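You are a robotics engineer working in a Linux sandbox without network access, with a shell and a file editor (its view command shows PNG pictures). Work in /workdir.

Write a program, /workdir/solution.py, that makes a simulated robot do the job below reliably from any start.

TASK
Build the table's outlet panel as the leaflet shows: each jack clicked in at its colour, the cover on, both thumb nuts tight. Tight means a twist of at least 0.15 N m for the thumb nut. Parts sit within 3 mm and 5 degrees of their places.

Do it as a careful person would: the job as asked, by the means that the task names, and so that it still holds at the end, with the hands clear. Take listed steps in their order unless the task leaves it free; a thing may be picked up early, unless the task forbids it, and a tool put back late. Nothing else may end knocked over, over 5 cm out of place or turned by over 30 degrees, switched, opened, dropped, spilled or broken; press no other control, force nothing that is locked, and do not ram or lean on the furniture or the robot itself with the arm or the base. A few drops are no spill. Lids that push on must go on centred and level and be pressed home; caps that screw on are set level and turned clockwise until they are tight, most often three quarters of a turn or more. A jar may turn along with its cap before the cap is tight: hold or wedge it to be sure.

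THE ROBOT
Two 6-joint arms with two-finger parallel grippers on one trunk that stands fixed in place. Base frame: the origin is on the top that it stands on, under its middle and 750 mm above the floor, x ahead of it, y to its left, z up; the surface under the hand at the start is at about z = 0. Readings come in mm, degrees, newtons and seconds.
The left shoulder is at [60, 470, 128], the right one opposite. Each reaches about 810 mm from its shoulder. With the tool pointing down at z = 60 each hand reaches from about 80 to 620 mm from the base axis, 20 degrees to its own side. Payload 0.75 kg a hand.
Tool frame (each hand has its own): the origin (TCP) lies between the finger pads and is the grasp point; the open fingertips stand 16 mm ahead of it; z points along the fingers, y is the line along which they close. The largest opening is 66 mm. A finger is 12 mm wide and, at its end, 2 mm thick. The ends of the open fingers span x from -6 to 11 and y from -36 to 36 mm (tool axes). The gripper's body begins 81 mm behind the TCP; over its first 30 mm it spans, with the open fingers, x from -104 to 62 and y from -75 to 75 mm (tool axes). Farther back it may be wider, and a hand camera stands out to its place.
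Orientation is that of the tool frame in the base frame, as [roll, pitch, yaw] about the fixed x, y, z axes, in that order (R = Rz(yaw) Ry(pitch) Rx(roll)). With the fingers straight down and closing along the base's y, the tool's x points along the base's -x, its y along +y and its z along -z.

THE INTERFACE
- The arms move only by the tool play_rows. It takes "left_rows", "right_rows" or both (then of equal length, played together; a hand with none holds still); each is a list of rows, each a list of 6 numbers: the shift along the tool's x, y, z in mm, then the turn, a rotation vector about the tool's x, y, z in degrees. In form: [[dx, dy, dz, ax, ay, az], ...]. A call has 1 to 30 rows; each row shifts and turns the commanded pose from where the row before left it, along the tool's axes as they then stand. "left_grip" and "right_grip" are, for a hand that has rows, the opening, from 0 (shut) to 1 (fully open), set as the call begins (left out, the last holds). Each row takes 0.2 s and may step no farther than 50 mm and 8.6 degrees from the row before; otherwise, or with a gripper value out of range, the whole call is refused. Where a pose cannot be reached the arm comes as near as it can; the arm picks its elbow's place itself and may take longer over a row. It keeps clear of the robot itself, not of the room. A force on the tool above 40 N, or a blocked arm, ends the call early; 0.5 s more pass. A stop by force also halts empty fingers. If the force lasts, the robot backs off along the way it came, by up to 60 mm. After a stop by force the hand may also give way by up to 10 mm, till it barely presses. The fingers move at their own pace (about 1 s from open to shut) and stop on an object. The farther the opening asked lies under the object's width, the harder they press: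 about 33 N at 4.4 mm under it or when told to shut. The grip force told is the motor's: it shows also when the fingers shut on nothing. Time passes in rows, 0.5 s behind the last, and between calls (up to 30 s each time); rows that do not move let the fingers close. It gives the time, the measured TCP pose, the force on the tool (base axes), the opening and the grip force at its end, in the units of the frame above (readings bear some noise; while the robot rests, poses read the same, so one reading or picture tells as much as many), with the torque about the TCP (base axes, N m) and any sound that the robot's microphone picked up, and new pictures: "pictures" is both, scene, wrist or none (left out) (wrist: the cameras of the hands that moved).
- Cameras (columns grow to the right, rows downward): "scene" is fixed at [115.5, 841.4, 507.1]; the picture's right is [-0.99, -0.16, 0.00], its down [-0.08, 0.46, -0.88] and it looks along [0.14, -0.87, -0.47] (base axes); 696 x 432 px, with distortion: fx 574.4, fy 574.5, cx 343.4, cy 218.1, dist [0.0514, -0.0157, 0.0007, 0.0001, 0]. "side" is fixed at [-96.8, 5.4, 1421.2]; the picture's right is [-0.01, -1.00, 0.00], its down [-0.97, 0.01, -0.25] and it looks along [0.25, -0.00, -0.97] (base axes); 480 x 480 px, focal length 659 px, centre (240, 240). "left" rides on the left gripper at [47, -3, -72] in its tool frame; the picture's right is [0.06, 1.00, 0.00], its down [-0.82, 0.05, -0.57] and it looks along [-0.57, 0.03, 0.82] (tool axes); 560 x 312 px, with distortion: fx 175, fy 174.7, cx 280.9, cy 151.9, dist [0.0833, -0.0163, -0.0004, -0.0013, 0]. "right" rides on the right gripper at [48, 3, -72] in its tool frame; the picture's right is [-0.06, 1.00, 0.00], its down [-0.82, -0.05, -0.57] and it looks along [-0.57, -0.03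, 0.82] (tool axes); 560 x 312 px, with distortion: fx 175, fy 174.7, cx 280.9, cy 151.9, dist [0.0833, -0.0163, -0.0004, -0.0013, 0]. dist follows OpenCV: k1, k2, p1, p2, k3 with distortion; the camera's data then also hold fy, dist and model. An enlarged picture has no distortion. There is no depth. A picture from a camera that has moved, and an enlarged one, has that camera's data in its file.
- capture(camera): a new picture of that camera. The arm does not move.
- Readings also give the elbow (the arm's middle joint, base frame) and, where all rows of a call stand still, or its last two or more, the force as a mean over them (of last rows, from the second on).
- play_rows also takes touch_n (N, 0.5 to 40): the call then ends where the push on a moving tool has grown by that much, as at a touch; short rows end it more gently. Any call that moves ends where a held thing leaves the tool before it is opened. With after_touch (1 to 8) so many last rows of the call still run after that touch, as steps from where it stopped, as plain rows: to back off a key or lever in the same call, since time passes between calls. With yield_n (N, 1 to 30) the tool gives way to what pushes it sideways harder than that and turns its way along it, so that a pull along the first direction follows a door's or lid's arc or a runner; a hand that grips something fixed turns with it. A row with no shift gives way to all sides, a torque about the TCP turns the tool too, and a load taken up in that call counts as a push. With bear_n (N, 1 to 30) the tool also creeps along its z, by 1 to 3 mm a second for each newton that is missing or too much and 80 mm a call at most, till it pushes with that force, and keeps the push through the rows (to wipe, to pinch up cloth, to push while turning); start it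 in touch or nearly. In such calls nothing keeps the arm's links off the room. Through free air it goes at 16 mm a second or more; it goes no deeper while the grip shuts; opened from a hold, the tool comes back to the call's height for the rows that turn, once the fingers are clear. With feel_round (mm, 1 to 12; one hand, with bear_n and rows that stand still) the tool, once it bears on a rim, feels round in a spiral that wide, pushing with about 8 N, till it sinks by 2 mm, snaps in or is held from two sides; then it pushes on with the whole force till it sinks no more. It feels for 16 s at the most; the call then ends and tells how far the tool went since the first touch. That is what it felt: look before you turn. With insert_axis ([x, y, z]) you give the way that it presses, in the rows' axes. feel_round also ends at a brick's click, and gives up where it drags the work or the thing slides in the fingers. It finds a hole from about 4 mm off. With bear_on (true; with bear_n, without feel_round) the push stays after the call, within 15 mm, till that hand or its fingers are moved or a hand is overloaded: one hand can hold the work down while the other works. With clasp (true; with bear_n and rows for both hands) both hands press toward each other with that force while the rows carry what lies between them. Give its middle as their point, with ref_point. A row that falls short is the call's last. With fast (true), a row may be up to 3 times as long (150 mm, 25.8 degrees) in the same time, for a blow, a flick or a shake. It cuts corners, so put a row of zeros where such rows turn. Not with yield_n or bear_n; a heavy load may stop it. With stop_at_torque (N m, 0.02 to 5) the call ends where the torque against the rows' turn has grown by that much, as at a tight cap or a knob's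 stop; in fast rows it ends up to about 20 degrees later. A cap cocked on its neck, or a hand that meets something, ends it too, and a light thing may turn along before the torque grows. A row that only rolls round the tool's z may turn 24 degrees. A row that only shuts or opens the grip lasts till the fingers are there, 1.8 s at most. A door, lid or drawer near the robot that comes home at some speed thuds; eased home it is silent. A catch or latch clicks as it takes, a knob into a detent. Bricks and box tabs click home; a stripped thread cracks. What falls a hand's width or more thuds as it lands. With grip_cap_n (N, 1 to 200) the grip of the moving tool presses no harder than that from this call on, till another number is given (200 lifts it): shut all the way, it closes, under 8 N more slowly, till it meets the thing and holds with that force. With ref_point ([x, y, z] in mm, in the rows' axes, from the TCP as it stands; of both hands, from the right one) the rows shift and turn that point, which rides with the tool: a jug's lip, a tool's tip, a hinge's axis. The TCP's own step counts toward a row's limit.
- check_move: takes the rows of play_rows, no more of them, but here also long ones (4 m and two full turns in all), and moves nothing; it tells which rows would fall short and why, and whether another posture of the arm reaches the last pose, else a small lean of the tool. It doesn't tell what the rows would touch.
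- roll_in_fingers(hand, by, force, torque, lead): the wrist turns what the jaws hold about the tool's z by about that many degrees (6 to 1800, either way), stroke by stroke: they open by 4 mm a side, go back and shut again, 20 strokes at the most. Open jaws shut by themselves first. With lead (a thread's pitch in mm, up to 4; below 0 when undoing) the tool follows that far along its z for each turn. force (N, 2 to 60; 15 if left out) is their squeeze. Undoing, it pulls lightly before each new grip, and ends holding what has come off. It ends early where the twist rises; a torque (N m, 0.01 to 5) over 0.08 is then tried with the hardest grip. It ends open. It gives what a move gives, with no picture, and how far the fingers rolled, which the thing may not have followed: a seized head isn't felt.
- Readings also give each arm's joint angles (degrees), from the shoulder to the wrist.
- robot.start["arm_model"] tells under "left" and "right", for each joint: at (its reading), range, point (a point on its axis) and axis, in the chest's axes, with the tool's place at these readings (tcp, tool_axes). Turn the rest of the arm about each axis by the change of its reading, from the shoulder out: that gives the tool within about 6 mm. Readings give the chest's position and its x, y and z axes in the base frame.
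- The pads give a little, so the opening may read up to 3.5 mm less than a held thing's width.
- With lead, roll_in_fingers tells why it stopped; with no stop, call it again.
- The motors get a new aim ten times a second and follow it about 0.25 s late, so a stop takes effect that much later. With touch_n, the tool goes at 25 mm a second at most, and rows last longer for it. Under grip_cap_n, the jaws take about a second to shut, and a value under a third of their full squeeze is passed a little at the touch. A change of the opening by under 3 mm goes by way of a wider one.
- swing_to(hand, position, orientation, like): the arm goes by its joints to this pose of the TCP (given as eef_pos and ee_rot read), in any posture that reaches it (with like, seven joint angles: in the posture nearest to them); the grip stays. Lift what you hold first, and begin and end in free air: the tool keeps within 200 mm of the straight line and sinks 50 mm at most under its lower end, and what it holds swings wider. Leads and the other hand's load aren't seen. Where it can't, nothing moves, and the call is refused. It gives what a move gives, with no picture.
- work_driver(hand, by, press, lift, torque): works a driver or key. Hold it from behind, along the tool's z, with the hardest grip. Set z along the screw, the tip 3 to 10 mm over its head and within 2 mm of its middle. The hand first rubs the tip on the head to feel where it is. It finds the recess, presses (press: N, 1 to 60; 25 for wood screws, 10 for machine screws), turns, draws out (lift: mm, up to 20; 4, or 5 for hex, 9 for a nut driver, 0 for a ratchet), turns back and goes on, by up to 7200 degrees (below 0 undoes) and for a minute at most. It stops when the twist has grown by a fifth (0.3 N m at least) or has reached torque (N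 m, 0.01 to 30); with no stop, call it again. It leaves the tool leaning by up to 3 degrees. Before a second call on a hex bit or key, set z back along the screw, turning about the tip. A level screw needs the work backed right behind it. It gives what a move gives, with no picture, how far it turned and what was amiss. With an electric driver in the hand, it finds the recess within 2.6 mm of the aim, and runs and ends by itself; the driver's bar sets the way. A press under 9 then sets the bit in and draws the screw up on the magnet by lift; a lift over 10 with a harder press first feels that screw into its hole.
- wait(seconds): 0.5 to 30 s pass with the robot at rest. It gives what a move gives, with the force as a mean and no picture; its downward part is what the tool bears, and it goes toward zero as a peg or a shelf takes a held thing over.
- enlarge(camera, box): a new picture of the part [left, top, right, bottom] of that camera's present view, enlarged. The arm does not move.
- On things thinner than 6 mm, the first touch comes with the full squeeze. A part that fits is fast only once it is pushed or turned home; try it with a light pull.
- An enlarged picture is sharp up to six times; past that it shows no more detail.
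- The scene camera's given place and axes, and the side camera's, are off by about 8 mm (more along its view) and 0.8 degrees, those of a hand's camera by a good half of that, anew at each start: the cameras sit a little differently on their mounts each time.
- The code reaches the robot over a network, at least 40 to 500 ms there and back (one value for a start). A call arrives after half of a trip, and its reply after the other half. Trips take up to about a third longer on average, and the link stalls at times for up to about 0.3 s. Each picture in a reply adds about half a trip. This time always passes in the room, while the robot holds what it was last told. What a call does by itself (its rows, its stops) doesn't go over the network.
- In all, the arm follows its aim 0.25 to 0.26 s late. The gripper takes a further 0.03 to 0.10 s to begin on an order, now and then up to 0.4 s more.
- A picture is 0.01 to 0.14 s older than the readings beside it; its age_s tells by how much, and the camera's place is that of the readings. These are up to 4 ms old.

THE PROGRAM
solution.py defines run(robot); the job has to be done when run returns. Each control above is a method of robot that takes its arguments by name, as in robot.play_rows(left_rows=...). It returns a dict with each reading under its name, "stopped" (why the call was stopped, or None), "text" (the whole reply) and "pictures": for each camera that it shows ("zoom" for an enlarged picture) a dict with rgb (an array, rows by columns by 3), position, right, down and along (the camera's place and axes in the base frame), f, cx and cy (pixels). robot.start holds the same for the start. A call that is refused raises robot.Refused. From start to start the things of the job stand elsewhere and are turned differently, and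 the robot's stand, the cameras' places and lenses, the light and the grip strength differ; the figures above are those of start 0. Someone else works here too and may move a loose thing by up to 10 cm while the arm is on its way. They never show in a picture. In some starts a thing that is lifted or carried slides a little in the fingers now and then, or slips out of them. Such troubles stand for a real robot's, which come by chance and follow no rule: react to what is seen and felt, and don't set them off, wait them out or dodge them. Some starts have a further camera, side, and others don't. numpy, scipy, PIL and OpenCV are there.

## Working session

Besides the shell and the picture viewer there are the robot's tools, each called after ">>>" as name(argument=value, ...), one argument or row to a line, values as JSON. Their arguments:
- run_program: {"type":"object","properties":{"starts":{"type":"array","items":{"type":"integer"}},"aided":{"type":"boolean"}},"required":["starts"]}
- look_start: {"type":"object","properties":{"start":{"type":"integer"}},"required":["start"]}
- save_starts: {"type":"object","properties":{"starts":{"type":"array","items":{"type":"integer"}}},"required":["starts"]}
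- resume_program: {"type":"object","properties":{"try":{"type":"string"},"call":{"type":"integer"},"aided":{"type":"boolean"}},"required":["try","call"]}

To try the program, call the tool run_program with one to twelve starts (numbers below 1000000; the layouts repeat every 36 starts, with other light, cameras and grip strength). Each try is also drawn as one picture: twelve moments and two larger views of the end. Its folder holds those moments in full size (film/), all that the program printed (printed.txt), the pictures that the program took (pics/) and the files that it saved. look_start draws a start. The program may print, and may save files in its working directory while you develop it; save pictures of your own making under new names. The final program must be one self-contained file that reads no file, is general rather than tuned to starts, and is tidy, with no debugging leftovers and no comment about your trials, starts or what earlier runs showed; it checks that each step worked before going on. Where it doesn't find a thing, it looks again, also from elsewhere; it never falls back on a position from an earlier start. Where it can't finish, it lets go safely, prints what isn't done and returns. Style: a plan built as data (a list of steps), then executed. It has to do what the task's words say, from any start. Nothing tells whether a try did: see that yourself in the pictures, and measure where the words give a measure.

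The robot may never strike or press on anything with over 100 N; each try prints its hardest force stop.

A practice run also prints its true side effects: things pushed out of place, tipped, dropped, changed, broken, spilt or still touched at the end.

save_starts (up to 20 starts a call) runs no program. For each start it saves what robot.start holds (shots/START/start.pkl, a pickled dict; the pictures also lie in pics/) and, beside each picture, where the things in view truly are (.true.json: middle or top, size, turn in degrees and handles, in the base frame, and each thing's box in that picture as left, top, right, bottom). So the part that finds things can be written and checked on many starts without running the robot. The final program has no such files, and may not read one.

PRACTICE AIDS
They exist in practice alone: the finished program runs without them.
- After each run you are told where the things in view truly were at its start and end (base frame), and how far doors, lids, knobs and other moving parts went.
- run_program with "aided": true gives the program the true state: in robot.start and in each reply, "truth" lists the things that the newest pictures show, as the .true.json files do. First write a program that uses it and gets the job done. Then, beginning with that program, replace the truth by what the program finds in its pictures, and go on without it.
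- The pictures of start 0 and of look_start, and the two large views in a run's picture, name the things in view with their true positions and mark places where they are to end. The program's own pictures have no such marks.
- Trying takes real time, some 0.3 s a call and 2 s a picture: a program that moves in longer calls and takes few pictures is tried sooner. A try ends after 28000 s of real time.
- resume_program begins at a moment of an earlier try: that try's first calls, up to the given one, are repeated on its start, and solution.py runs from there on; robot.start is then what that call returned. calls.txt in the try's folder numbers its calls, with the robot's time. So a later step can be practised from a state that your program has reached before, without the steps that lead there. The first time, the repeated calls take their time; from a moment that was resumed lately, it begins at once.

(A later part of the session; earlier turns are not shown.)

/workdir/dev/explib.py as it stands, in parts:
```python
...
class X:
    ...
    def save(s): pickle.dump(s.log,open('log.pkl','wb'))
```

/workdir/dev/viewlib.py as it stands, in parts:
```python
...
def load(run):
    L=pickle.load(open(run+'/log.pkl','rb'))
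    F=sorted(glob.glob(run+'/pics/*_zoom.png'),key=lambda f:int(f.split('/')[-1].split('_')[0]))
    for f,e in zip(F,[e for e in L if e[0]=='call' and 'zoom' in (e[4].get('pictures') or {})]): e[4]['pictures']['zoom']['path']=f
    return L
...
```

>>> run_program(
  starts=[24,25,26,27,28,29,30,31,32,33,34,35],
)

```text
start 24: the program ran to its end; ended at 1917 s after 1055 calls; force stops 0; side effects: none; picture: runs/033_start24/film.png
truly, at the start (base frame, mm): outlet chassis middle [400.0, -20.0, 27.0], turned -90.0 degrees; mains module middle [140.0, 254.0, 18.0], turned -60.0 degrees; jack carrier middle [362.0, 265.0, 23.0], turned -65.0 degrees; video module middle [444.0, 344.0, 23.0], turned -159.0 degrees; jack carrier middle [309.0, 361.0, 23.0], turned -66.0 degrees; fuse module middle [557.0, 291.0, 18.0], turned 133.0 degrees; mains module middle [492.0, 33.0, 18.0], turned -78.0 degrees; blank module middle [209.0, 229.0, 18.0], turned -160.0 degrees; charger module middle [160.0, 157.0, 18.0], turned -163.0 degrees; barrier middle [300.0, 230.0, 21.0], turned -90.0 degrees; end block middle [542.0, -282.0, 16.0], turned 115.0 degrees; end block middle [121.0, -344.0, 16.0], turned 136.0 degrees; outlet cover middle [306.0, -12.0, 12.0], turned -88.0 degrees; data jack middle [276.0, -392.0, 18.0], turned 2.0 degrees; data jack middle [182.0, -136.0, 13.0], turned -28.0 degrees; data jack middle [199.0, -392.0, 13.0], turned -171.0 degrees
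truly, at the end (base frame, mm): outlet chassis middle [394.0, -20.0, 27.0], turned -90.0 degrees; mains module middle [394.0, 104.0, 26.0], turned 90.0 degrees; jack carrier middle [394.0, -72.0, 26.0], turned -90.0 degrees; video module middle [394.0, -36.0, 26.0], turned -90.0 degrees; jack carrier middle [394.0, -119.0, 26.0], turned -90.0 degrees; fuse module middle [394.0, 20.0, 26.0], turned 90.0 degrees; mains module middle [394.0, 57.0, 26.0], turned 90.0 degrees; blank module middle [394.0, -155.0, 26.0], turned -90.0 degrees; charger module middle [394.0, -5.0, 26.0], turned -90.0 degrees; barrier middle [394.0, -20.0, 24.0], turned -90.0 degrees; end block middle [394.0, -188.0, 24.0], turned -90.0 degrees; end block middle [393.0, 148.0, 24.0], turned -90.0 degrees; outlet cover middle [393.0, -20.0, 31.0], turned 90.0 degrees; data jack middle [397.0, -61.0, 40.0], turned -90.0 degrees; data jack middle [397.0, -83.0, 40.0], turned -89.0 degrees; data jack middle [397.0, -108.0, 40.0], turned 90.0 degrees
The outlet panel is built.

start 25: the program ran to its end; ended at 1907 s after 1199 calls; force stops 0; side effects: none; picture: runs/033_start25/film.png
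truly, at the start (base frame, mm): outlet chassis middle [423.0, -17.0, 27.0], turned -93.0 degrees; mains module middle [533.0, 480.0, 18.0], turned 62.0 degrees; jack carrier middle [442.0, 238.0, 23.0], turned 137.0 degrees; video module middle [546.0, 251.0, 18.0], turned 73.0 degrees; jack carrier middle [367.0, 247.0, 23.0], turned -76.0 degrees; fuse module middle [312.0, 302.0, 23.0], turned 93.0 degrees; mains module middle [187.0, 88.0, 18.0], turned 78.0 degrees; blank module middle [122.0, 166.0, 18.0], turned 50.0 degrees; charger module middle [206.0, 220.0, 18.0], turned -96.0 degrees; barrier middle [300.0, 230.0, 21.0], turned -90.0 degrees; end block middle [508.0, -500.0, 16.0], turned 56.0 degrees; end block middle [164.0, -191.0, 16.0], turned -121.0 degrees; outlet cover middle [282.0, -24.0, 12.0], turned -90.0 degrees; data jack middle [181.0, -279.0, 13.0], turned 156.0 degrees; data jack middle [300.0, -267.0, 18.0], turned -90.0 degrees; data jack middle [254.0, -458.0, 13.0], turned 105.0 degrees
truly, at the end (base frame, mm): outlet chassis middle [412.0, -15.0, 27.0], turned -92.0 degrees; mains module middle [415.0, 61.0, 26.0], turned 88.0 degrees; jack carrier middle [411.0, -67.0, 26.0], turned -91.0 degrees; video module middle [412.0, -31.0, 26.0], turned -91.0 degrees; jack carrier middle [410.0, -115.0, 26.0], turned -92.0 degrees; fuse module middle [413.0, 26.0, 26.0], turned 88.0 degrees; mains module middle [416.0, 108.0, 26.0], turned -92.0 degrees; blank module middle [409.0, -150.0, 26.0], turned -92.0 degrees; charger module middle [413.0, 1.0, 26.0], turned 89.0 degrees; barrier middle [412.0, -15.0, 24.0], turned -92.0 degrees; end block middle [417.0, 152.0, 24.0], turned -92.0 degrees; end block middle [408.0, -183.0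, 24.0], turned 89.0 degrees; outlet cover middle [413.0, -14.0, 31.0], turned 88.0 degrees; data jack middle [415.0, -56.0, 40.0], turned -91.0 degrees; data jack middle [414.0, -78.0, 40.0], turned 90.0 degrees; data jack middle [413.0, -104.0, 40.0], turned -92.0 degrees
Trouble: the white carrier is not where it was expected.
The outlet panel is built.

start 26: the program ran to its end; ended at 2628 s after 1463 calls; force stops 0; side effects: none; picture: runs/033_start26/film.png
truly, at the start (base frame, mm): outlet chassis middle [389.0, -112.0, 27.0], turned -91.0 degrees; mains module middle [176.0, -3.0, 18.0], turned 35.0 degrees; jack carrier middle [449.0, 157.0, 23.0], turned 7.0 degrees; video module middle [546.0, 235.0, 18.0], turned -5.0 degrees; jack carrier middle [395.0, 270.0, 23.0], turned -170.0 degrees; fuse module middle [486.0, -55.0, 18.0], turned 56.0 degrees; mains module middle [551.0, 167.0, 18.0], turned 143.0 degrees; blank module middle [318.0, 246.0, 23.0], turned -132.0 degrees; charger module middle [199.0, 103.0, 18.0], turned 49.0 degrees; barrier middle [300.0, 130.0, 21.0], turned -90.0 degrees; end block middle [173.0, -278.0, 16.0], turned 90.0 degrees; end block middle [525.0, -422.0, 21.0], turned -175.0 degrees; outlet cover middle [285.0, -121.0, 12.0], turned -93.0 degrees; data jack middle [388.0, -479.0, 18.0], turned -100.0 degrees; data jack middle [191.0, -387.0, 13.0], turned 137.0 degrees; data jack middle [186.0, -547.0, 13.0], turned 122.0 degrees
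truly, at the end (base frame, mm): outlet chassis middle [383.0, -112.0, 27.0], turned -91.0 degrees; mains module middle [386.0, 12.0, 26.0], turned 89.0 degrees; jack carrier middle [382.0, -163.0, 26.0], turned -91.0 degrees; video module middle [383.0, -128.0, 26.0], turned -91.0 degrees; jack carrier middle [381.0, -211.0, 26.0], turned -91.0 degrees; fuse module middle [384.0, -72.0, 26.0], turned 89.0 degrees; mains module middle [385.0, -35.0, 26.0], turned -91.0 degrees; blank module middle [380.0, -247.0, 26.0], turned 89.0 degrees; charger module middle [383.0, -96.0, 26.0], turned 89.0 degrees; barrier middle [383.0, -112.0, 24.0], turned -91.0 degrees; end block middle [380.0, -280.0, 24.0], turned -91.0 degrees; end block middle [387.0, 56.0, 24.0], turned 89.0 degrees; outlet cover middle [384.0, -111.0, 31.0], turned -91.0 degrees; data jack middle [385.0, -153.0, 40.0], turned 89.0 degrees; data jack middle [385.0, -175.0, 40.0], turned -91.0 degrees; data jack middle [384.0, -200.0, 40.0], turned -91.0 degrees
Trouble: the left arm was stopped: stopped in row 3 (left hand): the held thing left the tool; the commanded pose is now the measured one.
Trouble: the left arm was stopped: stopped in row 1 (left hand): the held thing left the tool; the commanded pose is now the measured one.
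Trouble: the nut is not where it was expected.
Trouble: the nut is not where it was expected.
Trouble: the nut is not where it was expected.
The outlet panel is built.

start 27: the program ran to its end; ended at 1924 s after 1148 calls; force stops 0; side effects: none; picture: runs/033_start27/film.png
truly, at the start (base frame, mm): outlet chassis middle [463.0, -31.0, 27.0], turned 92.0 degrees; mains module middle [558.0, 245.0, 18.0], turned 137.0 degrees; jack carrier middle [450.0, 293.0, 23.0], turned 157.0 degrees; video module middle [544.0, 342.0, 18.0], turned -94.0 degrees; jack carrier middle [205.0, 389.0, 18.0], turned -66.0 degrees; fuse module middle [336.0, 303.0, 23.0], turned 166.0 degrees; mains module middle [360.0, -39.0, 18.0], turned -5.0 degrees; blank module middle [316.0, 365.0, 23.0], turned -107.0 degrees; charger module middle [162.0, 305.0, 18.0], turned -32.0 degrees; barrier middle [300.0, 230.0, 21.0], turned -90.0 degrees; end block middle [553.0, -326.0, 16.0], turned -75.0 degrees; end block middle [153.0, -323.0, 16.0], turned -136.0 degrees; outlet cover middle [226.0, -29.0, 12.0], turned -106.0 degrees; data jack middle [327.0, -364.0, 18.0], turned 9.0 degrees; data jack middle [331.0, -270.0, 18.0], turned 80.0 degrees; data jack middle [257.0, -475.0, 13.0], turned -23.0 degrees
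truly, at the end (base frame, mm): outlet chassis middle [456.0, -32.0, 27.0], turned 92.0 degrees; mains module middle [460.0, -156.0, 26.0], turned 92.0 degrees; jack carrier middle [454.0, 20.0, 26.0], turned 92.0 degrees; video module middle [455.0, -16.0, 26.0], turned 92.0 degrees; jack carrier middle [452.0, 67.0, 26.0], turned 92.0 degrees; fuse module middle [457.0, -72.0, 26.0], turned -88.0 degrees; mains module middle [458.0, -108.0, 26.0], turned -88.0 degrees; blank module middle [452.0, 103.0, 26.0], turned 92.0 degrees; charger module middle [457.0, -47.0, 26.0], turned 92.0 degrees; barrier middle [456.0, -31.0, 24.0], turned 92.0 degrees; end block middle [462.0, -200.0, 24.0], turned -88.0 degrees; end block middle [451.0, 136.0, 24.0], turned -88.0 degrees; outlet cover middle [456.0, -32.0, 31.0], turned 92.0 degrees; data jack middle [451.0, 9.0, 40.0], turned -88.0 degrees; data jack middle [451.0, 31.0, 40.0], turned 92.0 degrees; data jack middle [450.0, 56.0, 40.0], turned 92.0 degrees
Trouble: the blank is not where it was expected.
Trouble: the nut is not where it was expected.
The outlet panel is built.

start 28: the program ran to its end; ended at 1781 s after 1137 calls; force stops 0; side effects: none; picture: runs/033_start28/film.png
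truly, at the start (base frame, mm): outlet chassis middle [393.0, -16.0, 27.0], turned -91.0 degrees; mains module middle [377.0, 315.0, 23.0], turned 71.0 degrees; jack carrier middle [181.0, 336.0, 18.0], turned -165.0 degrees; video module middle [392.0, 228.0, 23.0], turned -23.0 degrees; jack carrier middle [453.0, 294.0, 23.0], turned 84.0 degrees; fuse module middle [558.0, 339.0, 18.0], turned -164.0 degrees; mains module middle [308.0, 314.0, 23.0], turned -9.0 degrees; blank module middle [300.0, 370.0, 23.0], turned -90.0 degrees; charger module middle [105.0, 171.0, 18.0], turned -51.0 degrees; barrier middle [300.0, 230.0, 21.0], turned -90.0 degrees; end block middle [133.0, -142.0, 16.0], turned 81.0 degrees; end block middle [390.0, -394.0, 21.0], turned -68.0 degrees; outlet cover middle [241.0, -33.0, 12.0], turned -103.0 degrees; data jack middle [302.0, -355.0, 18.0], turned -90.0 degrees; data jack middle [302.0, -271.0, 18.0], turned -90.0 degrees; data jack middle [131.0, -306.0, 13.0], turned 21.0 degrees
truly, at the end (base frame, mm): outlet chassis middle [387.0, -16.0, 27.0], turned -91.0 degrees; mains module middle [390.0, 108.0, 26.0], turned -91.0 degrees; jack carrier middle [386.0, -67.0, 26.0], turned -91.0 degrees; video module middle [387.0, -31.0, 26.0], turned -91.0 degrees; jack carrier middle [386.0, -115.0, 26.0], turned -91.0 degrees; fuse module middle [388.0, 24.0, 26.0], turned 89.0 degrees; mains module middle [389.0, 60.0, 26.0], turned 89.0 degrees; blank module middle [384.0, -151.0, 26.0], turned 89.0 degrees; charger module middle [388.0, -1.0, 26.0], turned -91.0 degrees; barrier middle [387.0, -16.0, 24.0], turned -91.0 degrees; end block middle [384.0, -183.0, 24.0], turned -91.0 degrees; end block middle [391.0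, 152.0, 24.0], turned 89.0 degrees; outlet cover middle [387.0, -17.0, 31.0], turned 89.0 degrees; data jack middle [389.0, -104.0, 40.0], turned 89.0 degrees; data jack middle [388.0, -126.0, 40.0], turned 89.0 degrees; thumb nut middle [391.0, 152.0, 50.0], turned -56.0 degrees
Trouble: the green jack is not where it was expected.
The outlet panel is built.

start 29: the program ran to its end; ended at 2215 s after 1321 calls; force stops 0; side effects: none; picture: runs/033_start29/film.png
truly, at the start (base frame, mm): outlet chassis middle [416.0, -122.0, 27.0], turned -85.0 degrees; mains module middle [540.0, 342.0, 18.0], turned 167.0 degrees; jack carrier middle [458.0, 187.0, 23.0], turned -166.0 degrees; video module middle [520.0, 9.0, 18.0], turned -1.0 degrees; jack carrier middle [294.0, 263.0, 23.0], turned 58.0 degrees; fuse module middle [556.0, 142.0, 18.0], turned -21.0 degrees; mains module middle [375.0, 171.0, 23.0], turned 36.0 degrees; blank module middle [179.0, 153.0, 18.0], turned 4.0 degrees; charger module middle [103.0, 107.0, 18.0], turned 67.0 degrees; barrier middle [300.0, 130.0, 21.0], turned -90.0 degrees; end block middle [136.0, -242.0, 16.0], turned 173.0 degrees; end block middle [556.0, -498.0, 16.0], turned -130.0 degrees; outlet cover middle [296.0, -119.0, 12.0], turned -91.0 degrees; data jack middle [275.0, -446.0, 18.0], turned 179.0 degrees; data jack middle [188.0, -356.0, 13.0], turned 84.0 degrees; data jack middle [212.0, -517.0, 13.0], turned -67.0 degrees
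truly, at the end (base frame, mm): outlet chassis middle [412.0, -122.0, 27.0], turned -85.0 degrees; mains module middle [405.0, -45.0, 26.0], turned -85.0 degrees; jack carrier middle [416.0, -173.0, 26.0], turned -85.0 degrees; video module middle [413.0, -138.0, 26.0], turned -85.0 degrees; jack carrier middle [420.0, -221.0, 26.0], turned -85.0 degrees; fuse module middle [408.0, -82.0, 26.0], turned -85.0 degrees; mains module middle [401.0, 1.0, 26.0], turned -85.0 degrees; blank module middle [423.0, -257.0, 26.0], turned -85.0 degrees; charger module middle [410.0, -106.0, 26.0], turned -85.0 degrees; barrier middle [411.0, -122.0, 24.0], turned -85.0 degrees; end block middle [397.0, 46.0, 24.0], turned -85.0 degrees; end block middle [426.0, -289.0, 24.0], turned 95.0 degrees; outlet cover middle [412.0, -123.0, 31.0], turned 95.0 degrees; data jack middle [418.0, -162.0, 40.0], turned 95.0 degrees; data jack middle [420.0, -184.0, 40.0], turned -85.0 degrees; data jack middle [422.0, -210.0, 40.0], turned -85.0 degrees
Trouble: the charger is not where it was expected.
Trouble: the left arm was stopped: stopped in row 14 (left hand): the held thing left the tool; the commanded pose is now the measured one.
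Trouble: the left arm was stopped: stopped in row 11 (left hand): the held thing left the tool; the commanded pose is now the measured one.
The outlet panel is built.

start 30: the program ran to its end; ended at 2285 s after 1358 calls; force stops 0; side effects: none; picture: runs/033_start30/film.png
truly, at the start (base frame, mm): outlet chassis middle [431.0, -76.0, 27.0], turned -87.0 degrees; mains module middle [553.0, 344.0, 18.0], turned -64.0 degrees; jack carrier middle [557.0, 245.0, 18.0], turned -140.0 degrees; video module middle [149.0, -18.0, 18.0], turned 169.0 degrees; jack carrier middle [101.0, 126.0, 18.0], turned 58.0 degrees; fuse module middle [404.0, 172.0, 23.0], turned -176.0 degrees; mains module middle [195.0, 166.0, 18.0], turned -5.0 degrees; blank module middle [317.0, 317.0, 23.0], turned 107.0 degrees; charger module middle [185.0, 255.0, 18.0], turned -29.0 degrees; barrier middle [300.0, 180.0, 21.0], turned -90.0 degrees; end block middle [455.0, -438.0, 21.0], turned -46.0 degrees; end block middle [559.0, -419.0, 16.0], turned 101.0 degrees; outlet cover middle [294.0, -75.0, 12.0], turned -91.0 degrees; data jack middle [340.0, -402.0, 18.0], turned 91.0 degrees; data jack middle [187.0, -310.0, 13.0], turned -93.0 degrees; data jack middle [301.0, -508.0, 13.0], turned -124.0 degrees
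truly, at the end (base frame, mm): outlet chassis middle [426.0, -76.0, 27.0], turned -87.0 degrees; mains module middle [420.0, 47.0, 26.0], turned -87.0 degrees; jack carrier middle [429.0, -128.0, 26.0], turned -87.0 degrees; video module middle [427.0, -91.0, 26.0], turned -87.0 degrees; jack carrier middle [431.0, -175.0, 26.0], turned -87.0 degrees; fuse module middle [424.0, -36.0, 26.0], turned 93.0 degrees; mains module middle [422.0, 0.0, 26.0], turned 93.0 degrees; blank module middle [433.0, -211.0, 26.0], turned -87.0 degrees; charger module middle [425.0, -60.0, 26.0], turned 93.0 degrees; barrier middle [426.0, -76.0, 24.0], turned -87.0 degrees; end block middle [418.0, 92.0, 24.0], turned 93.0 degrees; end block middle [435.0, -244.0, 24.0], turned -87.0 degrees; outlet cover middle [427.0, -77.0, 31.0], turned 93.0 degrees; data jack middle [431.0, -116.0, 40.0], turned -87.0 degrees; data jack middle [432.0, -138.0, 40.0], turned -88.0 degrees; data jack middle [434.0, -164.0, 40.0], turned -87.0 degrees
Trouble: the barrier is not in its seat.
Trouble: the right arm was stopped: stopped in row 10 (right hand): the held thing left the tool; the commanded pose is now the measured one.
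Trouble: the right arm was stopped: stopped in row 7 (right hand): the held thing left the tool; the commanded pose is now the measured one.
Trouble: the nut missed its stud and may sit crooked in the fingers.
Trouble: the nut is not where it was expected.
The outlet panel is built.

start 31: the program ran to its end; ended at 2160 s after 1148 calls; force stops 0; side effects: none; picture: runs/033_start31/film.png
truly, at the start (base frame, mm): outlet chassis middle [389.0, -12.0, 27.0], turned -91.0 degrees; mains module middle [555.0, 263.0, 18.0], turned 143.0 degrees; jack carrier middle [557.0, 346.0, 18.0], turned 130.0 degrees; video module middle [174.0, 176.0, 18.0], turned -169.0 degrees; jack carrier middle [434.0, 311.0, 23.0], turned -15.0 degrees; fuse module middle [131.0, 287.0, 18.0], turned 26.0 degrees; mains module middle [494.0, 61.0, 18.0], turned -81.0 degrees; blank module middle [306.0, 359.0, 23.0], turned 122.0 degrees; charger module middle [201.0, 253.0, 18.0], turned 63.0 degrees; barrier middle [299.0, 239.0, 21.0], turned -88.0 degrees; end block middle [134.0, -183.0, 16.0], turned 99.0 degrees; end block middle [490.0, -470.0, 16.0], turned 127.0 degrees; outlet cover middle [280.0, -7.0, 12.0], turned -92.0 degrees; data jack middle [232.0, -434.0, 13.0], turned -49.0 degrees; data jack middle [300.0, -267.0, 18.0], turned -90.0 degrees; data jack middle [204.0, -370.0, 13.0], turned 57.0 degrees
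truly, at the end (base frame, mm): outlet chassis middle [381.0, -11.0, 27.0], turned -91.0 degrees; mains module middle [384.0, 112.0, 26.0], turned -91.0 degrees; jack carrier middle [381.0, -63.0, 26.0], turned -91.0 degrees; video module middle [381.0, -27.0, 26.0], turned -91.0 degrees; jack carrier middle [380.0, -110.0, 26.0], turned -91.0 degrees; fuse module middle [382.0, 29.0, 26.0], turned 89.0 degrees; mains module middle [383.0, 66.0, 26.0], turned -91.0 degrees; blank module middle [379.0, -146.0, 26.0], turned -91.0 degrees; charger module middle [382.0, 5.0, 26.0], turned 89.0 degrees; barrier middle [381.0, -11.0, 24.0], turned 89.0 degrees; end block middle [378.0, -179.0, 24.0], turned -91.0 degrees; end block middle [384.0, 157.0, 24.0], turned -91.0 degrees; outlet cover middle [382.0, -10.0, 31.0], turned 89.0 degrees; data jack middle [384.0, -52.0, 40.0], turned -91.0 degrees; data jack middle [383.0, -74.0, 40.0], turned 89.0 degrees; data jack middle [383.0, -99.0, 40.0], turned -91.0 degrees
The outlet panel is built.

start 32: the program ran to its end; ended at 3884 s after 2741 calls; force stops 0; side effects: none; picture: runs/033_start32/film.png
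truly, at the start (base frame, mm): outlet chassis middle [389.0, -229.0, 27.0], turned -92.0 degrees; mains module middle [309.0, 95.0, 23.0], turned 143.0 degrees; jack carrier middle [554.0, 157.0, 18.0], turned -124.0 degrees; video module middle [503.0, -192.0, 18.0], turned -110.0 degrees; jack carrier middle [126.0, 77.0, 18.0], turned -151.0 degrees; fuse module middle [212.0, -94.0, 18.0], turned 31.0 degrees; mains module middle [380.0, 30.0, 23.0], turned -90.0 degrees; blank module middle [141.0, 185.0, 18.0], turned -18.0 degrees; charger module middle [146.0, 5.0, 18.0], turned 102.0 degrees; barrier middle [300.0, 30.0, 21.0], turned -90.0 degrees; end block middle [173.0, -332.0, 16.0], turned -131.0 degrees; end block middle [559.0, -563.0, 16.0], turned -143.0 degrees; outlet cover middle [291.0, -211.0, 12.0], turned -90.0 degrees; data jack middle [176.0, -564.0, 13.0], turned -98.0 degrees; data jack middle [274.0, -494.0, 18.0], turned 166.0 degrees; data jack middle [242.0, -657.0, 13.0], turned -130.0 degrees
truly, at the end (base frame, mm): outlet chassis middle [386.0, -229.0, 27.0], turned -93.0 degrees; mains module middle [393.0, -105.0, 26.0], turned -93.0 degrees; jack carrier middle [383.0, -280.0, 26.0], turned -93.0 degrees; video module middle [386.0, -244.0, 26.0], turned 87.0 degrees; jack carrier middle [381.0, -328.0, 26.0], turned -93.0 degrees; fuse module middle [389.0, -188.0, 26.0], turned -93.0 degrees; mains module middle [390.0, -152.0, 26.0], turned 87.0 degrees; blank module middle [379.0, -364.0, 26.0], turned -93.0 degrees; charger module middle [387.0, -213.0, 26.0], turned -93.0 degrees; barrier middle [386.0, -228.0, 24.0], turned 87.0 degrees; end block middle [377.0, -396.0, 24.0], turned 87.0 degrees; end block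 middle [395.0, -61.0, 24.0], turned 87.0 degrees; outlet cover middle [386.0, -229.0, 31.0], turned 87.0 degrees; data jack middle [387.0, -269.0, 40.0], turned 87.0 degrees; data jack middle [386.0, -291.0, 40.0], turned 87.0 degrees; data jack middle [384.0, -317.0, 40.0], turned 87.0 degrees
Trouble: the mains is not where it was expected.
Trouble: the right arm was stopped: stopped in row 7 (right hand): the held thing left the tool; the commanded pose is now the measured one.
Trouble: the cover does not go in.
Trouble: the nut was not found.
Trouble: the nut was not found.
Trouble: the nut was not found.
Trouble: the nut was not found.
Trouble: the nut was not found.
Trouble: the nut was not found.
Trouble: the nut was not found.
Trouble: the nut was not found.
Trouble: the nut was not found.
Stopped: the nut could not be fitted. Not fitted: nut.

start 33: the program ran to its end; ended at 3135 s after 1968 calls; force stops 0; side effects: none; picture: runs/033_start33/film.png
truly, at the start (base frame, mm): outlet chassis middle [400.0, -120.0, 27.0], turned -90.0 degrees; mains module middle [95.0, 55.0, 18.0], turned 68.0 degrees; jack carrier middle [469.0, 158.0, 23.0], turned 38.0 degrees; video module middle [557.0, 216.0, 18.0], turned 66.0 degrees; jack carrier middle [551.0, 324.0, 18.0], turned 29.0 degrees; fuse module middle [487.0, 53.0, 18.0], turned 45.0 degrees; mains module middle [173.0, 85.0, 18.0], turned 51.0 degrees; blank module middle [171.0, 244.0, 18.0], turned 165.0 degrees; charger module middle [292.0, 236.0, 23.0], turned 76.0 degrees; barrier middle [300.0, 130.0, 21.0], turned -90.0 degrees; end block middle [550.0, -354.0, 16.0], turned -125.0 degrees; end block middle [431.0, -378.0, 21.0], turned -156.0 degrees; outlet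 cover middle [301.0, -130.0, 12.0], turned -88.0 degrees; data jack middle [349.0, -436.0, 18.0], turned 69.0 degrees; data jack middle [300.0, -367.0, 18.0], turned -90.0 degrees; data jack middle [221.0, -510.0, 13.0], turned -50.0 degrees
truly, at the end (base frame, mm): outlet chassis middle [400.0, -120.0, 27.0], turned -90.0 degrees; mains module middle [401.0, 4.0, 26.0], turned 90.0 degrees; jack carrier middle [400.0, -172.0, 26.0], turned -90.0 degrees; video module middle [400.0, -136.0, 26.0], turned -90.0 degrees; jack carrier middle [400.0, -219.0, 26.0], turned -90.0 degrees; fuse module middle [401.0, -79.0, 26.0], turned -90.0 degrees; mains module middle [401.0, -43.0, 26.0], turned 90.0 degrees; blank module middle [400.0, -255.0, 26.0], turned -90.0 degrees; charger module middle [401.0, -104.0, 26.0], turned -90.0 degrees; barrier middle [399.0, -120.0, 29.0], turned 90.0 degrees; end block middle [400.0, -288.0, 24.0], turned 90.0 degrees; end block middle [401.0, 48.0, 24.0], turned -90.0 degrees; outlet cover middle [302.0, -122.0, 12.0], turned -89.0 degrees; data jack middle [403.0, -161.0, 40.0], turned -90.0 degrees; data jack middle [403.0, -183.0, 40.0], turned 90.0 degrees; data jack middle [403.0, -208.0, 40.0], turned 90.0 degrees
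Trouble: the barrier is not in its seat.
Trouble: the charger is not where it was expected.
Trouble: the cover does not go in.
Trouble: the cover does not go in.
Trouble: the cover does not go in.
Trouble: the cover does not go in.
Trouble: the cover does not go in.
Trouble: the cover does not go in.
Trouble: the cover does not go in.
Trouble: the cover does not go in.
Trouble: the cover does not go in.
Stopped: the cover could not be fitted. Not fitted: cover, nut, nut.

start 34: the program ran to its end; ended at 1951 s after 1090 calls; force stops 0; side effects: none; picture: runs/033_start34/film.png
truly, at the start (base frame, mm): outlet chassis middle [400.0, -20.0, 27.0], turned -90.0 degrees; mains module middle [557.0, 289.0, 18.0], turned 38.0 degrees; jack carrier middle [444.0, 239.0, 23.0], turned -160.0 degrees; video module middle [185.0, 215.0, 18.0], turned 61.0 degrees; jack carrier middle [102.0, 239.0, 18.0], turned 45.0 degrees; fuse module middle [365.0, 313.0, 23.0], turned 118.0 degrees; mains module middle [483.0, 166.0, 18.0], turned -173.0 degrees; blank module middle [300.0, 370.0, 23.0], turned -90.0 degrees; charger module middle [289.0, 283.0, 23.0], turned -20.0 degrees; barrier middle [300.0, 230.0, 21.0], turned -90.0 degrees; end block middle [380.0, -393.0, 21.0], turned -113.0 degrees; end block middle [147.0, -254.0, 16.0], turned -127.0 degrees; outlet cover middle [279.0, -22.0, 12.0], turned -82.0 degrees; data jack middle [300.0, -351.0, 18.0], turned -90.0 degrees; data jack middle [105.0, -192.0, 13.0], turned -102.0 degrees; data jack middle [201.0, -488.0, 13.0], turned 171.0 degrees
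truly, at the end (base frame, mm): outlet chassis middle [394.0, -19.0, 27.0], turned -89.0 degrees; mains module middle [393.0, 104.0, 26.0], turned -89.0 degrees; jack carrier middle [394.0, -71.0, 26.0], turned -89.0 degrees; video module middle [394.0, -35.0, 26.0], turned 91.0 degrees; jack carrier middle [395.0, -118.0, 26.0], turned -89.0 degrees; fuse module middle [394.0, 21.0, 26.0], turned 91.0 degrees; mains module middle [393.0, 57.0, 26.0], turned 91.0 degrees; blank module middle [396.0, -154.0, 26.0], turned 91.0 degrees; charger module middle [394.0, -4.0, 26.0], turned 91.0 degrees; barrier middle [394.0, -19.0, 24.0], turned 91.0 degrees; end block middle [392.0, 148.0, 24.0], turned 91.0 degrees; end block middle [395.0, -188.0, 24.0], turned 91.0 degrees; outlet cover middle [394.0, -20.0, 31.0], turned -89.0 degrees; data jack middle [397.0, -60.0, 40.0], turned 90.0 degrees; data jack middle [398.0, -82.0, 40.0], turned 91.0 degrees; data jack middle [398.0, -129.0, 40.0], turned 91.0 degrees
The outlet panel is built.

start 35: the program ran to its end; ended at 1425 s after 987 calls; force stops 0; side effects: none; picture: runs/033_start35/film.png
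truly, at the start (base frame, mm): outlet chassis middle [385.0, -161.0, 27.0], turned -89.0 degrees; mains module middle [550.0, 85.0, 18.0], turned 88.0 degrees; jack carrier middle [305.0, 125.0, 23.0], turned -144.0 degrees; video module middle [362.0, 80.0, 23.0], turned 3.0 degrees; jack carrier middle [475.0, 214.0, 23.0], turned 174.0 degrees; fuse module middle [387.0, 137.0, 23.0], turned -116.0 degrees; mains module middle [478.0, -83.0, 18.0], turned 104.0 degrees; blank module middle [132.0, 45.0, 18.0], turned -9.0 degrees; charger module middle [190.0, 38.0, 18.0], turned -96.0 degrees; barrier middle [300.0, 80.0, 21.0], turned -90.0 degrees; end block middle [453.0, -617.0, 16.0], turned -59.0 degrees; end block middle [559.0, -523.0, 16.0], turned 157.0 degrees; outlet cover middle [290.0, -181.0, 12.0], turned -89.0 degrees; data jack middle [146.0, -332.0, 13.0], turned 171.0 degrees; data jack middle [142.0, -258.0, 13.0], turned 26.0 degrees; data jack middle [199.0, -376.0, 13.0], turned -16.0 degrees
truly, at the end (base frame, mm): outlet chassis middle [385.0, -161.0, 27.0], turned -89.0 degrees; mains module middle [636.0, 64.0, 18.0], turned 88.0 degrees; jack carrier middle [305.0, 125.0, 23.0], turned -144.0 degrees; video module middle [362.0, 80.0, 23.0], turned 3.0 degrees; jack carrier middle [475.0, 214.0, 23.0], turned 174.0 degrees; fuse module middle [387.0, 137.0, 23.0], turned -116.0 degrees; mains module middle [383.0, -37.0, 26.0], turned 91.0 degrees; blank module middle [132.0, 45.0, 18.0], turned -9.0 degrees; charger module middle [190.0, 38.0, 18.0], turned -96.0 degrees; barrier middle [385.0, -162.0, 24.0], turned -89.0 degrees; end block middle [453.0, -617.0, 16.0], turned -59.0 degrees; end block middle [559.0, -523.0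, 16.0], turned 157.0 degrees; outlet cover middle [290.0, -181.0, 12.0], turned -89.0 degrees; data jack middle [146.0, -332.0, 13.0], turned 171.0 degrees; data jack middle [142.0, -258.0, 13.0], turned 26.0 degrees; data jack middle [199.0, -376.0, 13.0], turned -16.0 degrees
Trouble: the barrier is not in its seat.
Trouble: the barrier is not in its seat.
Trouble: the mains is not where it was expected.
Trouble: the mains is not where it was expected.
Trouble: the mains is not where it was expected.
Trouble: the mains is not where it was expected.
Trouble: the mains was not found.
Trouble: the mains was not found.
Trouble: the mains is not where it was expected.
Trouble: the mains is not where it was expected.
Trouble: the mains was not found.
Stopped: the mains could not be fitted. Not fitted: mains, fuse, charger, video, blank, white carrier, black carrier, red jack, yellow jack, blue jack, green jack, end block, end block, cover, nut, nut.
```

```bash
cd /workdir; ls runs/033_start32 | head; ls runs/033_start32/pics | wc -l; ls runs/033_start32/pics | head -5; sed -n 1,5p runs/033_start32/calls.txt | cut -c1-200; cat dev/sh.py; cat dev/vis.py | head -60; ls shots | head -40
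```

```text
calls.txt
film
film.png
pics
printed.txt
solution.py
1820
000_left.json
000_left.png
000_right.json
000_right.png
000_scene.json
1 0.9 s play_rows
2 1.9 s swing_to
3 3.4 s play_rows
4 4.4 s swing_to
5 6.9 s play_rows
# sh.py run n n n ... : last zoom picture at or before each call, with the best named fit there
from vis import *
import sys
run=sys.argv[1]; L=load('/workdir/runs/'+run); C=calls(L); ims=[]; raw='raw' in sys.argv
for a in [a for a in sys.argv[2:] if a!='raw']:
    n=int(a)
    while 'zoom' not in (C[n][4].get('pictures') or {}): n-=1
    F=[e for e in L if e[0]=='fit' and e[1]==n and e[2] and e[2]!='chassis']
    if F and not raw:
        e=max(F,key=lambda e:e[5][1]); im=draw(viewof(C,e),[(SHAPES[e[2]],e[5][0])],sc=1)
    else: im=(255*(zoomof(C,n)['rgb']/255.)**.7).astype(np.uint8)
    im=np.ascontiguousarray(im[:312,:560]); cv2.putText(im,str(n),(5,20),0,.6,(255,255,0),2); ims.append(np.pad(im,((0,312-im.shape[0]),(0,560-im.shape[1]),(0,0))))
k=2 if len(ims)<=4 else 3
while len(ims)%k: ims.append(ims[0]*0)
Image.fromarray(np.vstack([np.hstack(ims[i:i+k]) for i in range(0,len(ims),k)])).save('/tmp/a.png')
import glob
note=lambda *a:None
for f in sorted(glob.glob('/workdir/src/[a-y]*_*.py')): exec(compile(open(f).read().replace('self.count = len(members)','self.count = len(members); self.dbg=(keep,mean,normal)'),f,'exec'))
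from viewlib import *
np.set_printoptions(suppress=True,linewidth=200,precision=2)
def campose(p): return pose(p['position'],Rotation.from_matrix(np.c_[p['right'],p['down'],p['along']]).as_matrix())
def undist(p):
    if 'dist' not in p: return p
    K=np.array([[p['f'],0,p['cx']-.5],[0,p['fy'],p['cy']-.5],[0,0,1]]); K2=K.copy(); K2[1,1]=p['f']
    q=dict(p); q['rgb']=cv2.undistort(p['rgb'],K,np.array(p['dist']),None,K2); return q
def draw(view,bodies,sc=2,img=None,col=(0,255,0),gamma=0.7):
    if img is None: img=cv2.resize((255*(view.rgb/255.)**gamma).astype(np.uint8),None,fx=sc,fy=sc,interpolation=cv2.INTER_CUBIC)
    for k,(sh,T) in enumerate(bodies):
        e=Edges(view,sh,T,bodies[:k]+bodies[k+1:],1)
        if not e.count: continue
        s,t=e.peaks()
        for uv,n,ss,tt in zip(e.uv,e.normal,s,t):
            d=np.array([n[1],-n[0]])*2.5
            a,b=[tuple(np.round(((uv+x*d+.5)*sc-.5)*16).astype(int)) for x in(-1,1)]
            cv2.line(img,a,b,col if tt>.4 and abs(ss)<1.1 else (255,0,255),1,cv2.LINE_AA,4)
    return img
def bundle(make,p0,items,fixed=(),iters=4,sig=1.0,verbose=True):
    """items: list of [view,T,others]; make(dict)->Shape"""
    p=dict(p0); names=[k for k in p if k not in fixed]; n=len(names)
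    for it in range(iters):
        sh=make(p); alt=[make({**p,k:p[k]+1e-4}) for k in names]
        H=np.eye(n)/sig**2; g=np.array([(p0[k]-p[k])/sig**2 for k in names]); back=[]; rs=[]
        for item in items:
            v,T,oth=item[:3]
            e=Edges(v,sh,T,oth,2 if it<2 else 1)
            if e.count<8: back.append(None); continue
            keep,mean,normal=e.dbg; eye=apply(inv(T),v.camera[:3,3])
            b=v.pixels(apply(T,next(sh.edges(eye))[keep]))
            Jp=[]
            for a in alt:
                pa=next(a.edges(eye))
                Jp.append(mean(((v.pixels(apply(T,pa[keep]))-b)*normal).sum(1))/1e-4)
            Jp=np.array(Jp).T; s,t=e.peaks(); w=e.weight*t/(1+(s/(1.5 if it<2 else 1))**2)**2*4
            A=e.jacobian.T@(e.jacobian*w[:,None])+np.eye(6)*(item[3] if len(item)>3 else 1e-2); B=e.jacobian.T@(Jp*w[:,None]); a=e.jacobian.T@(w*s)
            H+=Jp.T@(Jp*w[:,None])-B.T@np.linalg.solve(A,B); g+=Jp.T@(w*s)-B.T@np.linalg.solve(A,a); back.append((A,B,a)); rs.append(np.sqrt((w*s*s).sum()/w.sum()))
        d=np.linalg.solve(H,g)
        for k,x in zip(names,d): p[k]+=x
        for item,b in zip(items,back):
            if b: item[1]=item[1]@step(np.linalg.solve(b[0],b[2]-b[1]@d))
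    sd=np.sqrt(np.diag(np.linalg.inv(H)))
    if verbose: print('rms %.2f'%np.mean(rs),' '.join('%s=%.2f(%.2f)'%(k,p[k],s) for k,s in zip(names,sd)))
    return p
def darkmask(v,top=110):
    dark=cv2.GaussianBlur(v.rgb.max(2),(0,0),2)<32; dark[:top]=0
    dark=cv2.dilate(cv2.morphologyEx(dark.astype(np.uint8),cv2.MORPH_OPEN,np.ones((9,9))),np.ones((7,7))); v.free[dark>0]=0
    v.free[cv2.dilate((v.rgb.max(2)==0).astype(np.uint8),np.ones((5,5)))>0]=0
def calls(L): return {e[1]:e for e in L if e[0]=='call'}
def zoomof(C,n):
    while 'zoom' not in (C[n][4].get('pictures') or {}): n-=1
    p=C[n][4]['pictures']['zoom']; cam=C[n][3]['camera']
    rgb=lambda p:p['rgb'] if 'rgb' in p else np.array(Image.open(p['path']).convert('RGB'))
    key=(p['path'].split('/pics')[0],cam)
    if key not in BAL: BAL[key]=np.median([white_balance(rgb(e[4]['pictures']['zoom'])) for e in [e for e in C.values() if e[2]=='enlarge' and e[3]['camera']==cam][:25]],0)
    return {**p,'rgb':rgb(p),'balance':BAL[key]}
BAL={}
0
1
10
11
12
13
14
15
16
17
2
3
4
5
6
7
8
9
```

View /workdir/runs/033_start32/film.png

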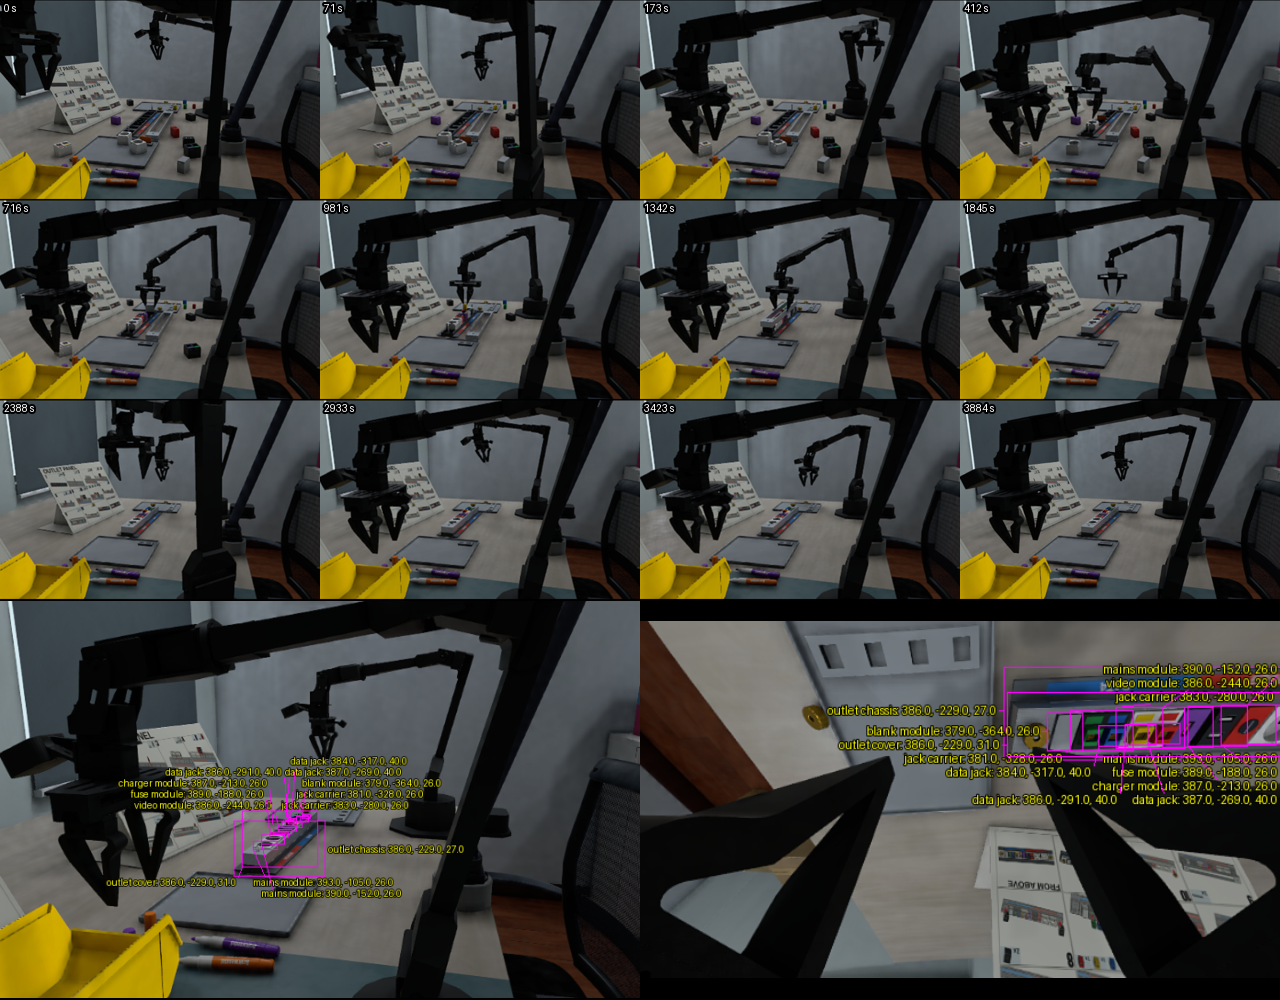

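View /workdir/runs/033_start35/film.png

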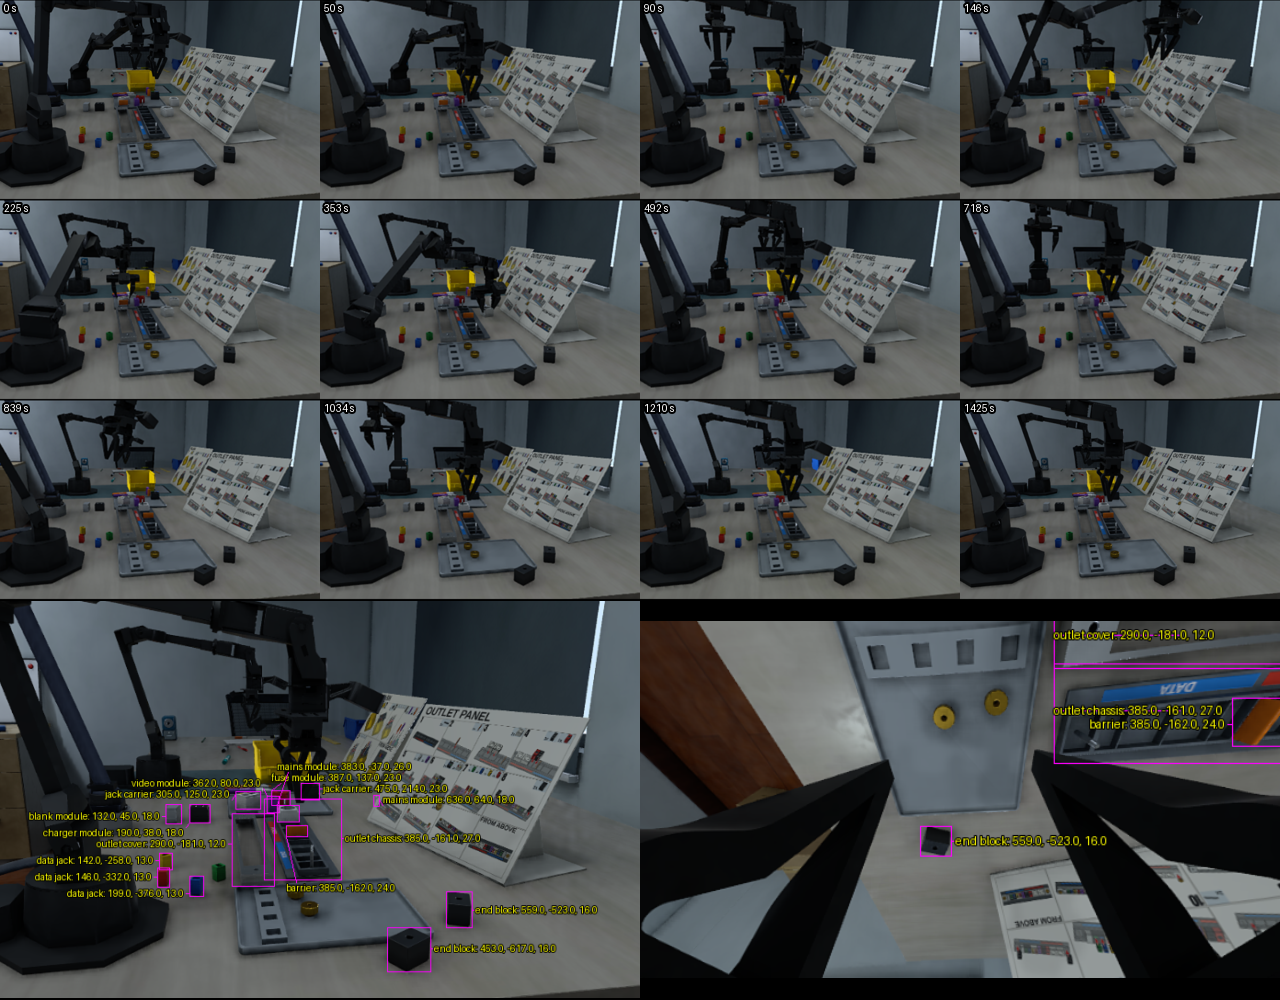

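```bash
cd /workdir; ls runs/033_start32/pics | sed -n 8,14p; cat runs/033_start32/pics/$(ls runs/033_start32/pics | grep zoom.json | head -1) | tr -d ' \n' | cut -c1-700; echo; cat > dev/raw.py <<'E'
import glob,json,sys,numpy as np,cv2
from PIL import Image
def pics(run):
    out=[]
    for f in sorted(glob.glob('/workdir/runs/%s/pics/*zoom*.json'%run),key=lambda f:int(f.split('/')[-1].split('_')[0])):
        p=json.load(open(f)); p['path']=f[:-5]+'.png'; p['n']=int(f.split('/')[-1].split('_')[0]); out.append(p)
    return out
def px(p,X):
    d=np.array(X,float)-p['position']; z=d@p['along']
    return np.array([p['cx']+p['f']*(d@p['right'])/z,p['cy']+p['f']*(d@p['down'])/z]),z
def sheet(ps,k=3,out='/tmp/a.png'):
    ims=[]
    for p in ps:
        im=(255*(np.array(Image.open(p['path']).convert('RGB'))/255.)**.7).astype(np.uint8)
        im=np.ascontiguousarray(im[:312,:560]); cv2.putText(im,str(p['n']),(5,20),0,.6,(255,255,0),2); ims.append(np.pad(im,((0,312-im.shape[0]),(0,560-im.shape[1]),(0,0))))
    while len(ims)%k: ims.append(ims[0]*0)
    Image.fromarray(np.vstack([np.hstack(ims[i:i+k]) for i in range(0,len(ims),k)])).save(out)
def showing(P,X,m=30):
    return [p for p in P if (lambda uv,z:z>0 and m<uv[0]<560-m and m<uv[1]<312-m)(*px(p,X))]
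E
grep -n enlarge runs/033_start32/calls.txt | head -3
```

```text
000_side.png
007_zoom.json
007_zoom.png
010_zoom.json
010_zoom.png
014_zoom.json
014_zoom.png
{"position":[351.1,-90.0,299.0],"right":[0.0518,0.9967,0.0617],"down":[0.8966,-0.0736,0.4367],"along":[0.4399,0.0327,-0.8975],"f":253.6,"cx":280.1,"cy":209.7,"age_s":0.051}

6:6 7.2 s enlarge
9:9 10.9 s enlarge
12:12 14.6 s enlarge
```

>>> save_starts(
  starts=[32,35],
)

```text
shots/32: start.pkl, pics/000_scene.true.json, pics/000_right.true.json, pics/000_left.true.json, pics/000_side.true.json
shots/35: start.pkl, pics/000_scene.true.json, pics/000_right.true.json, pics/000_left.true.json, pics/000_side.true.json
```

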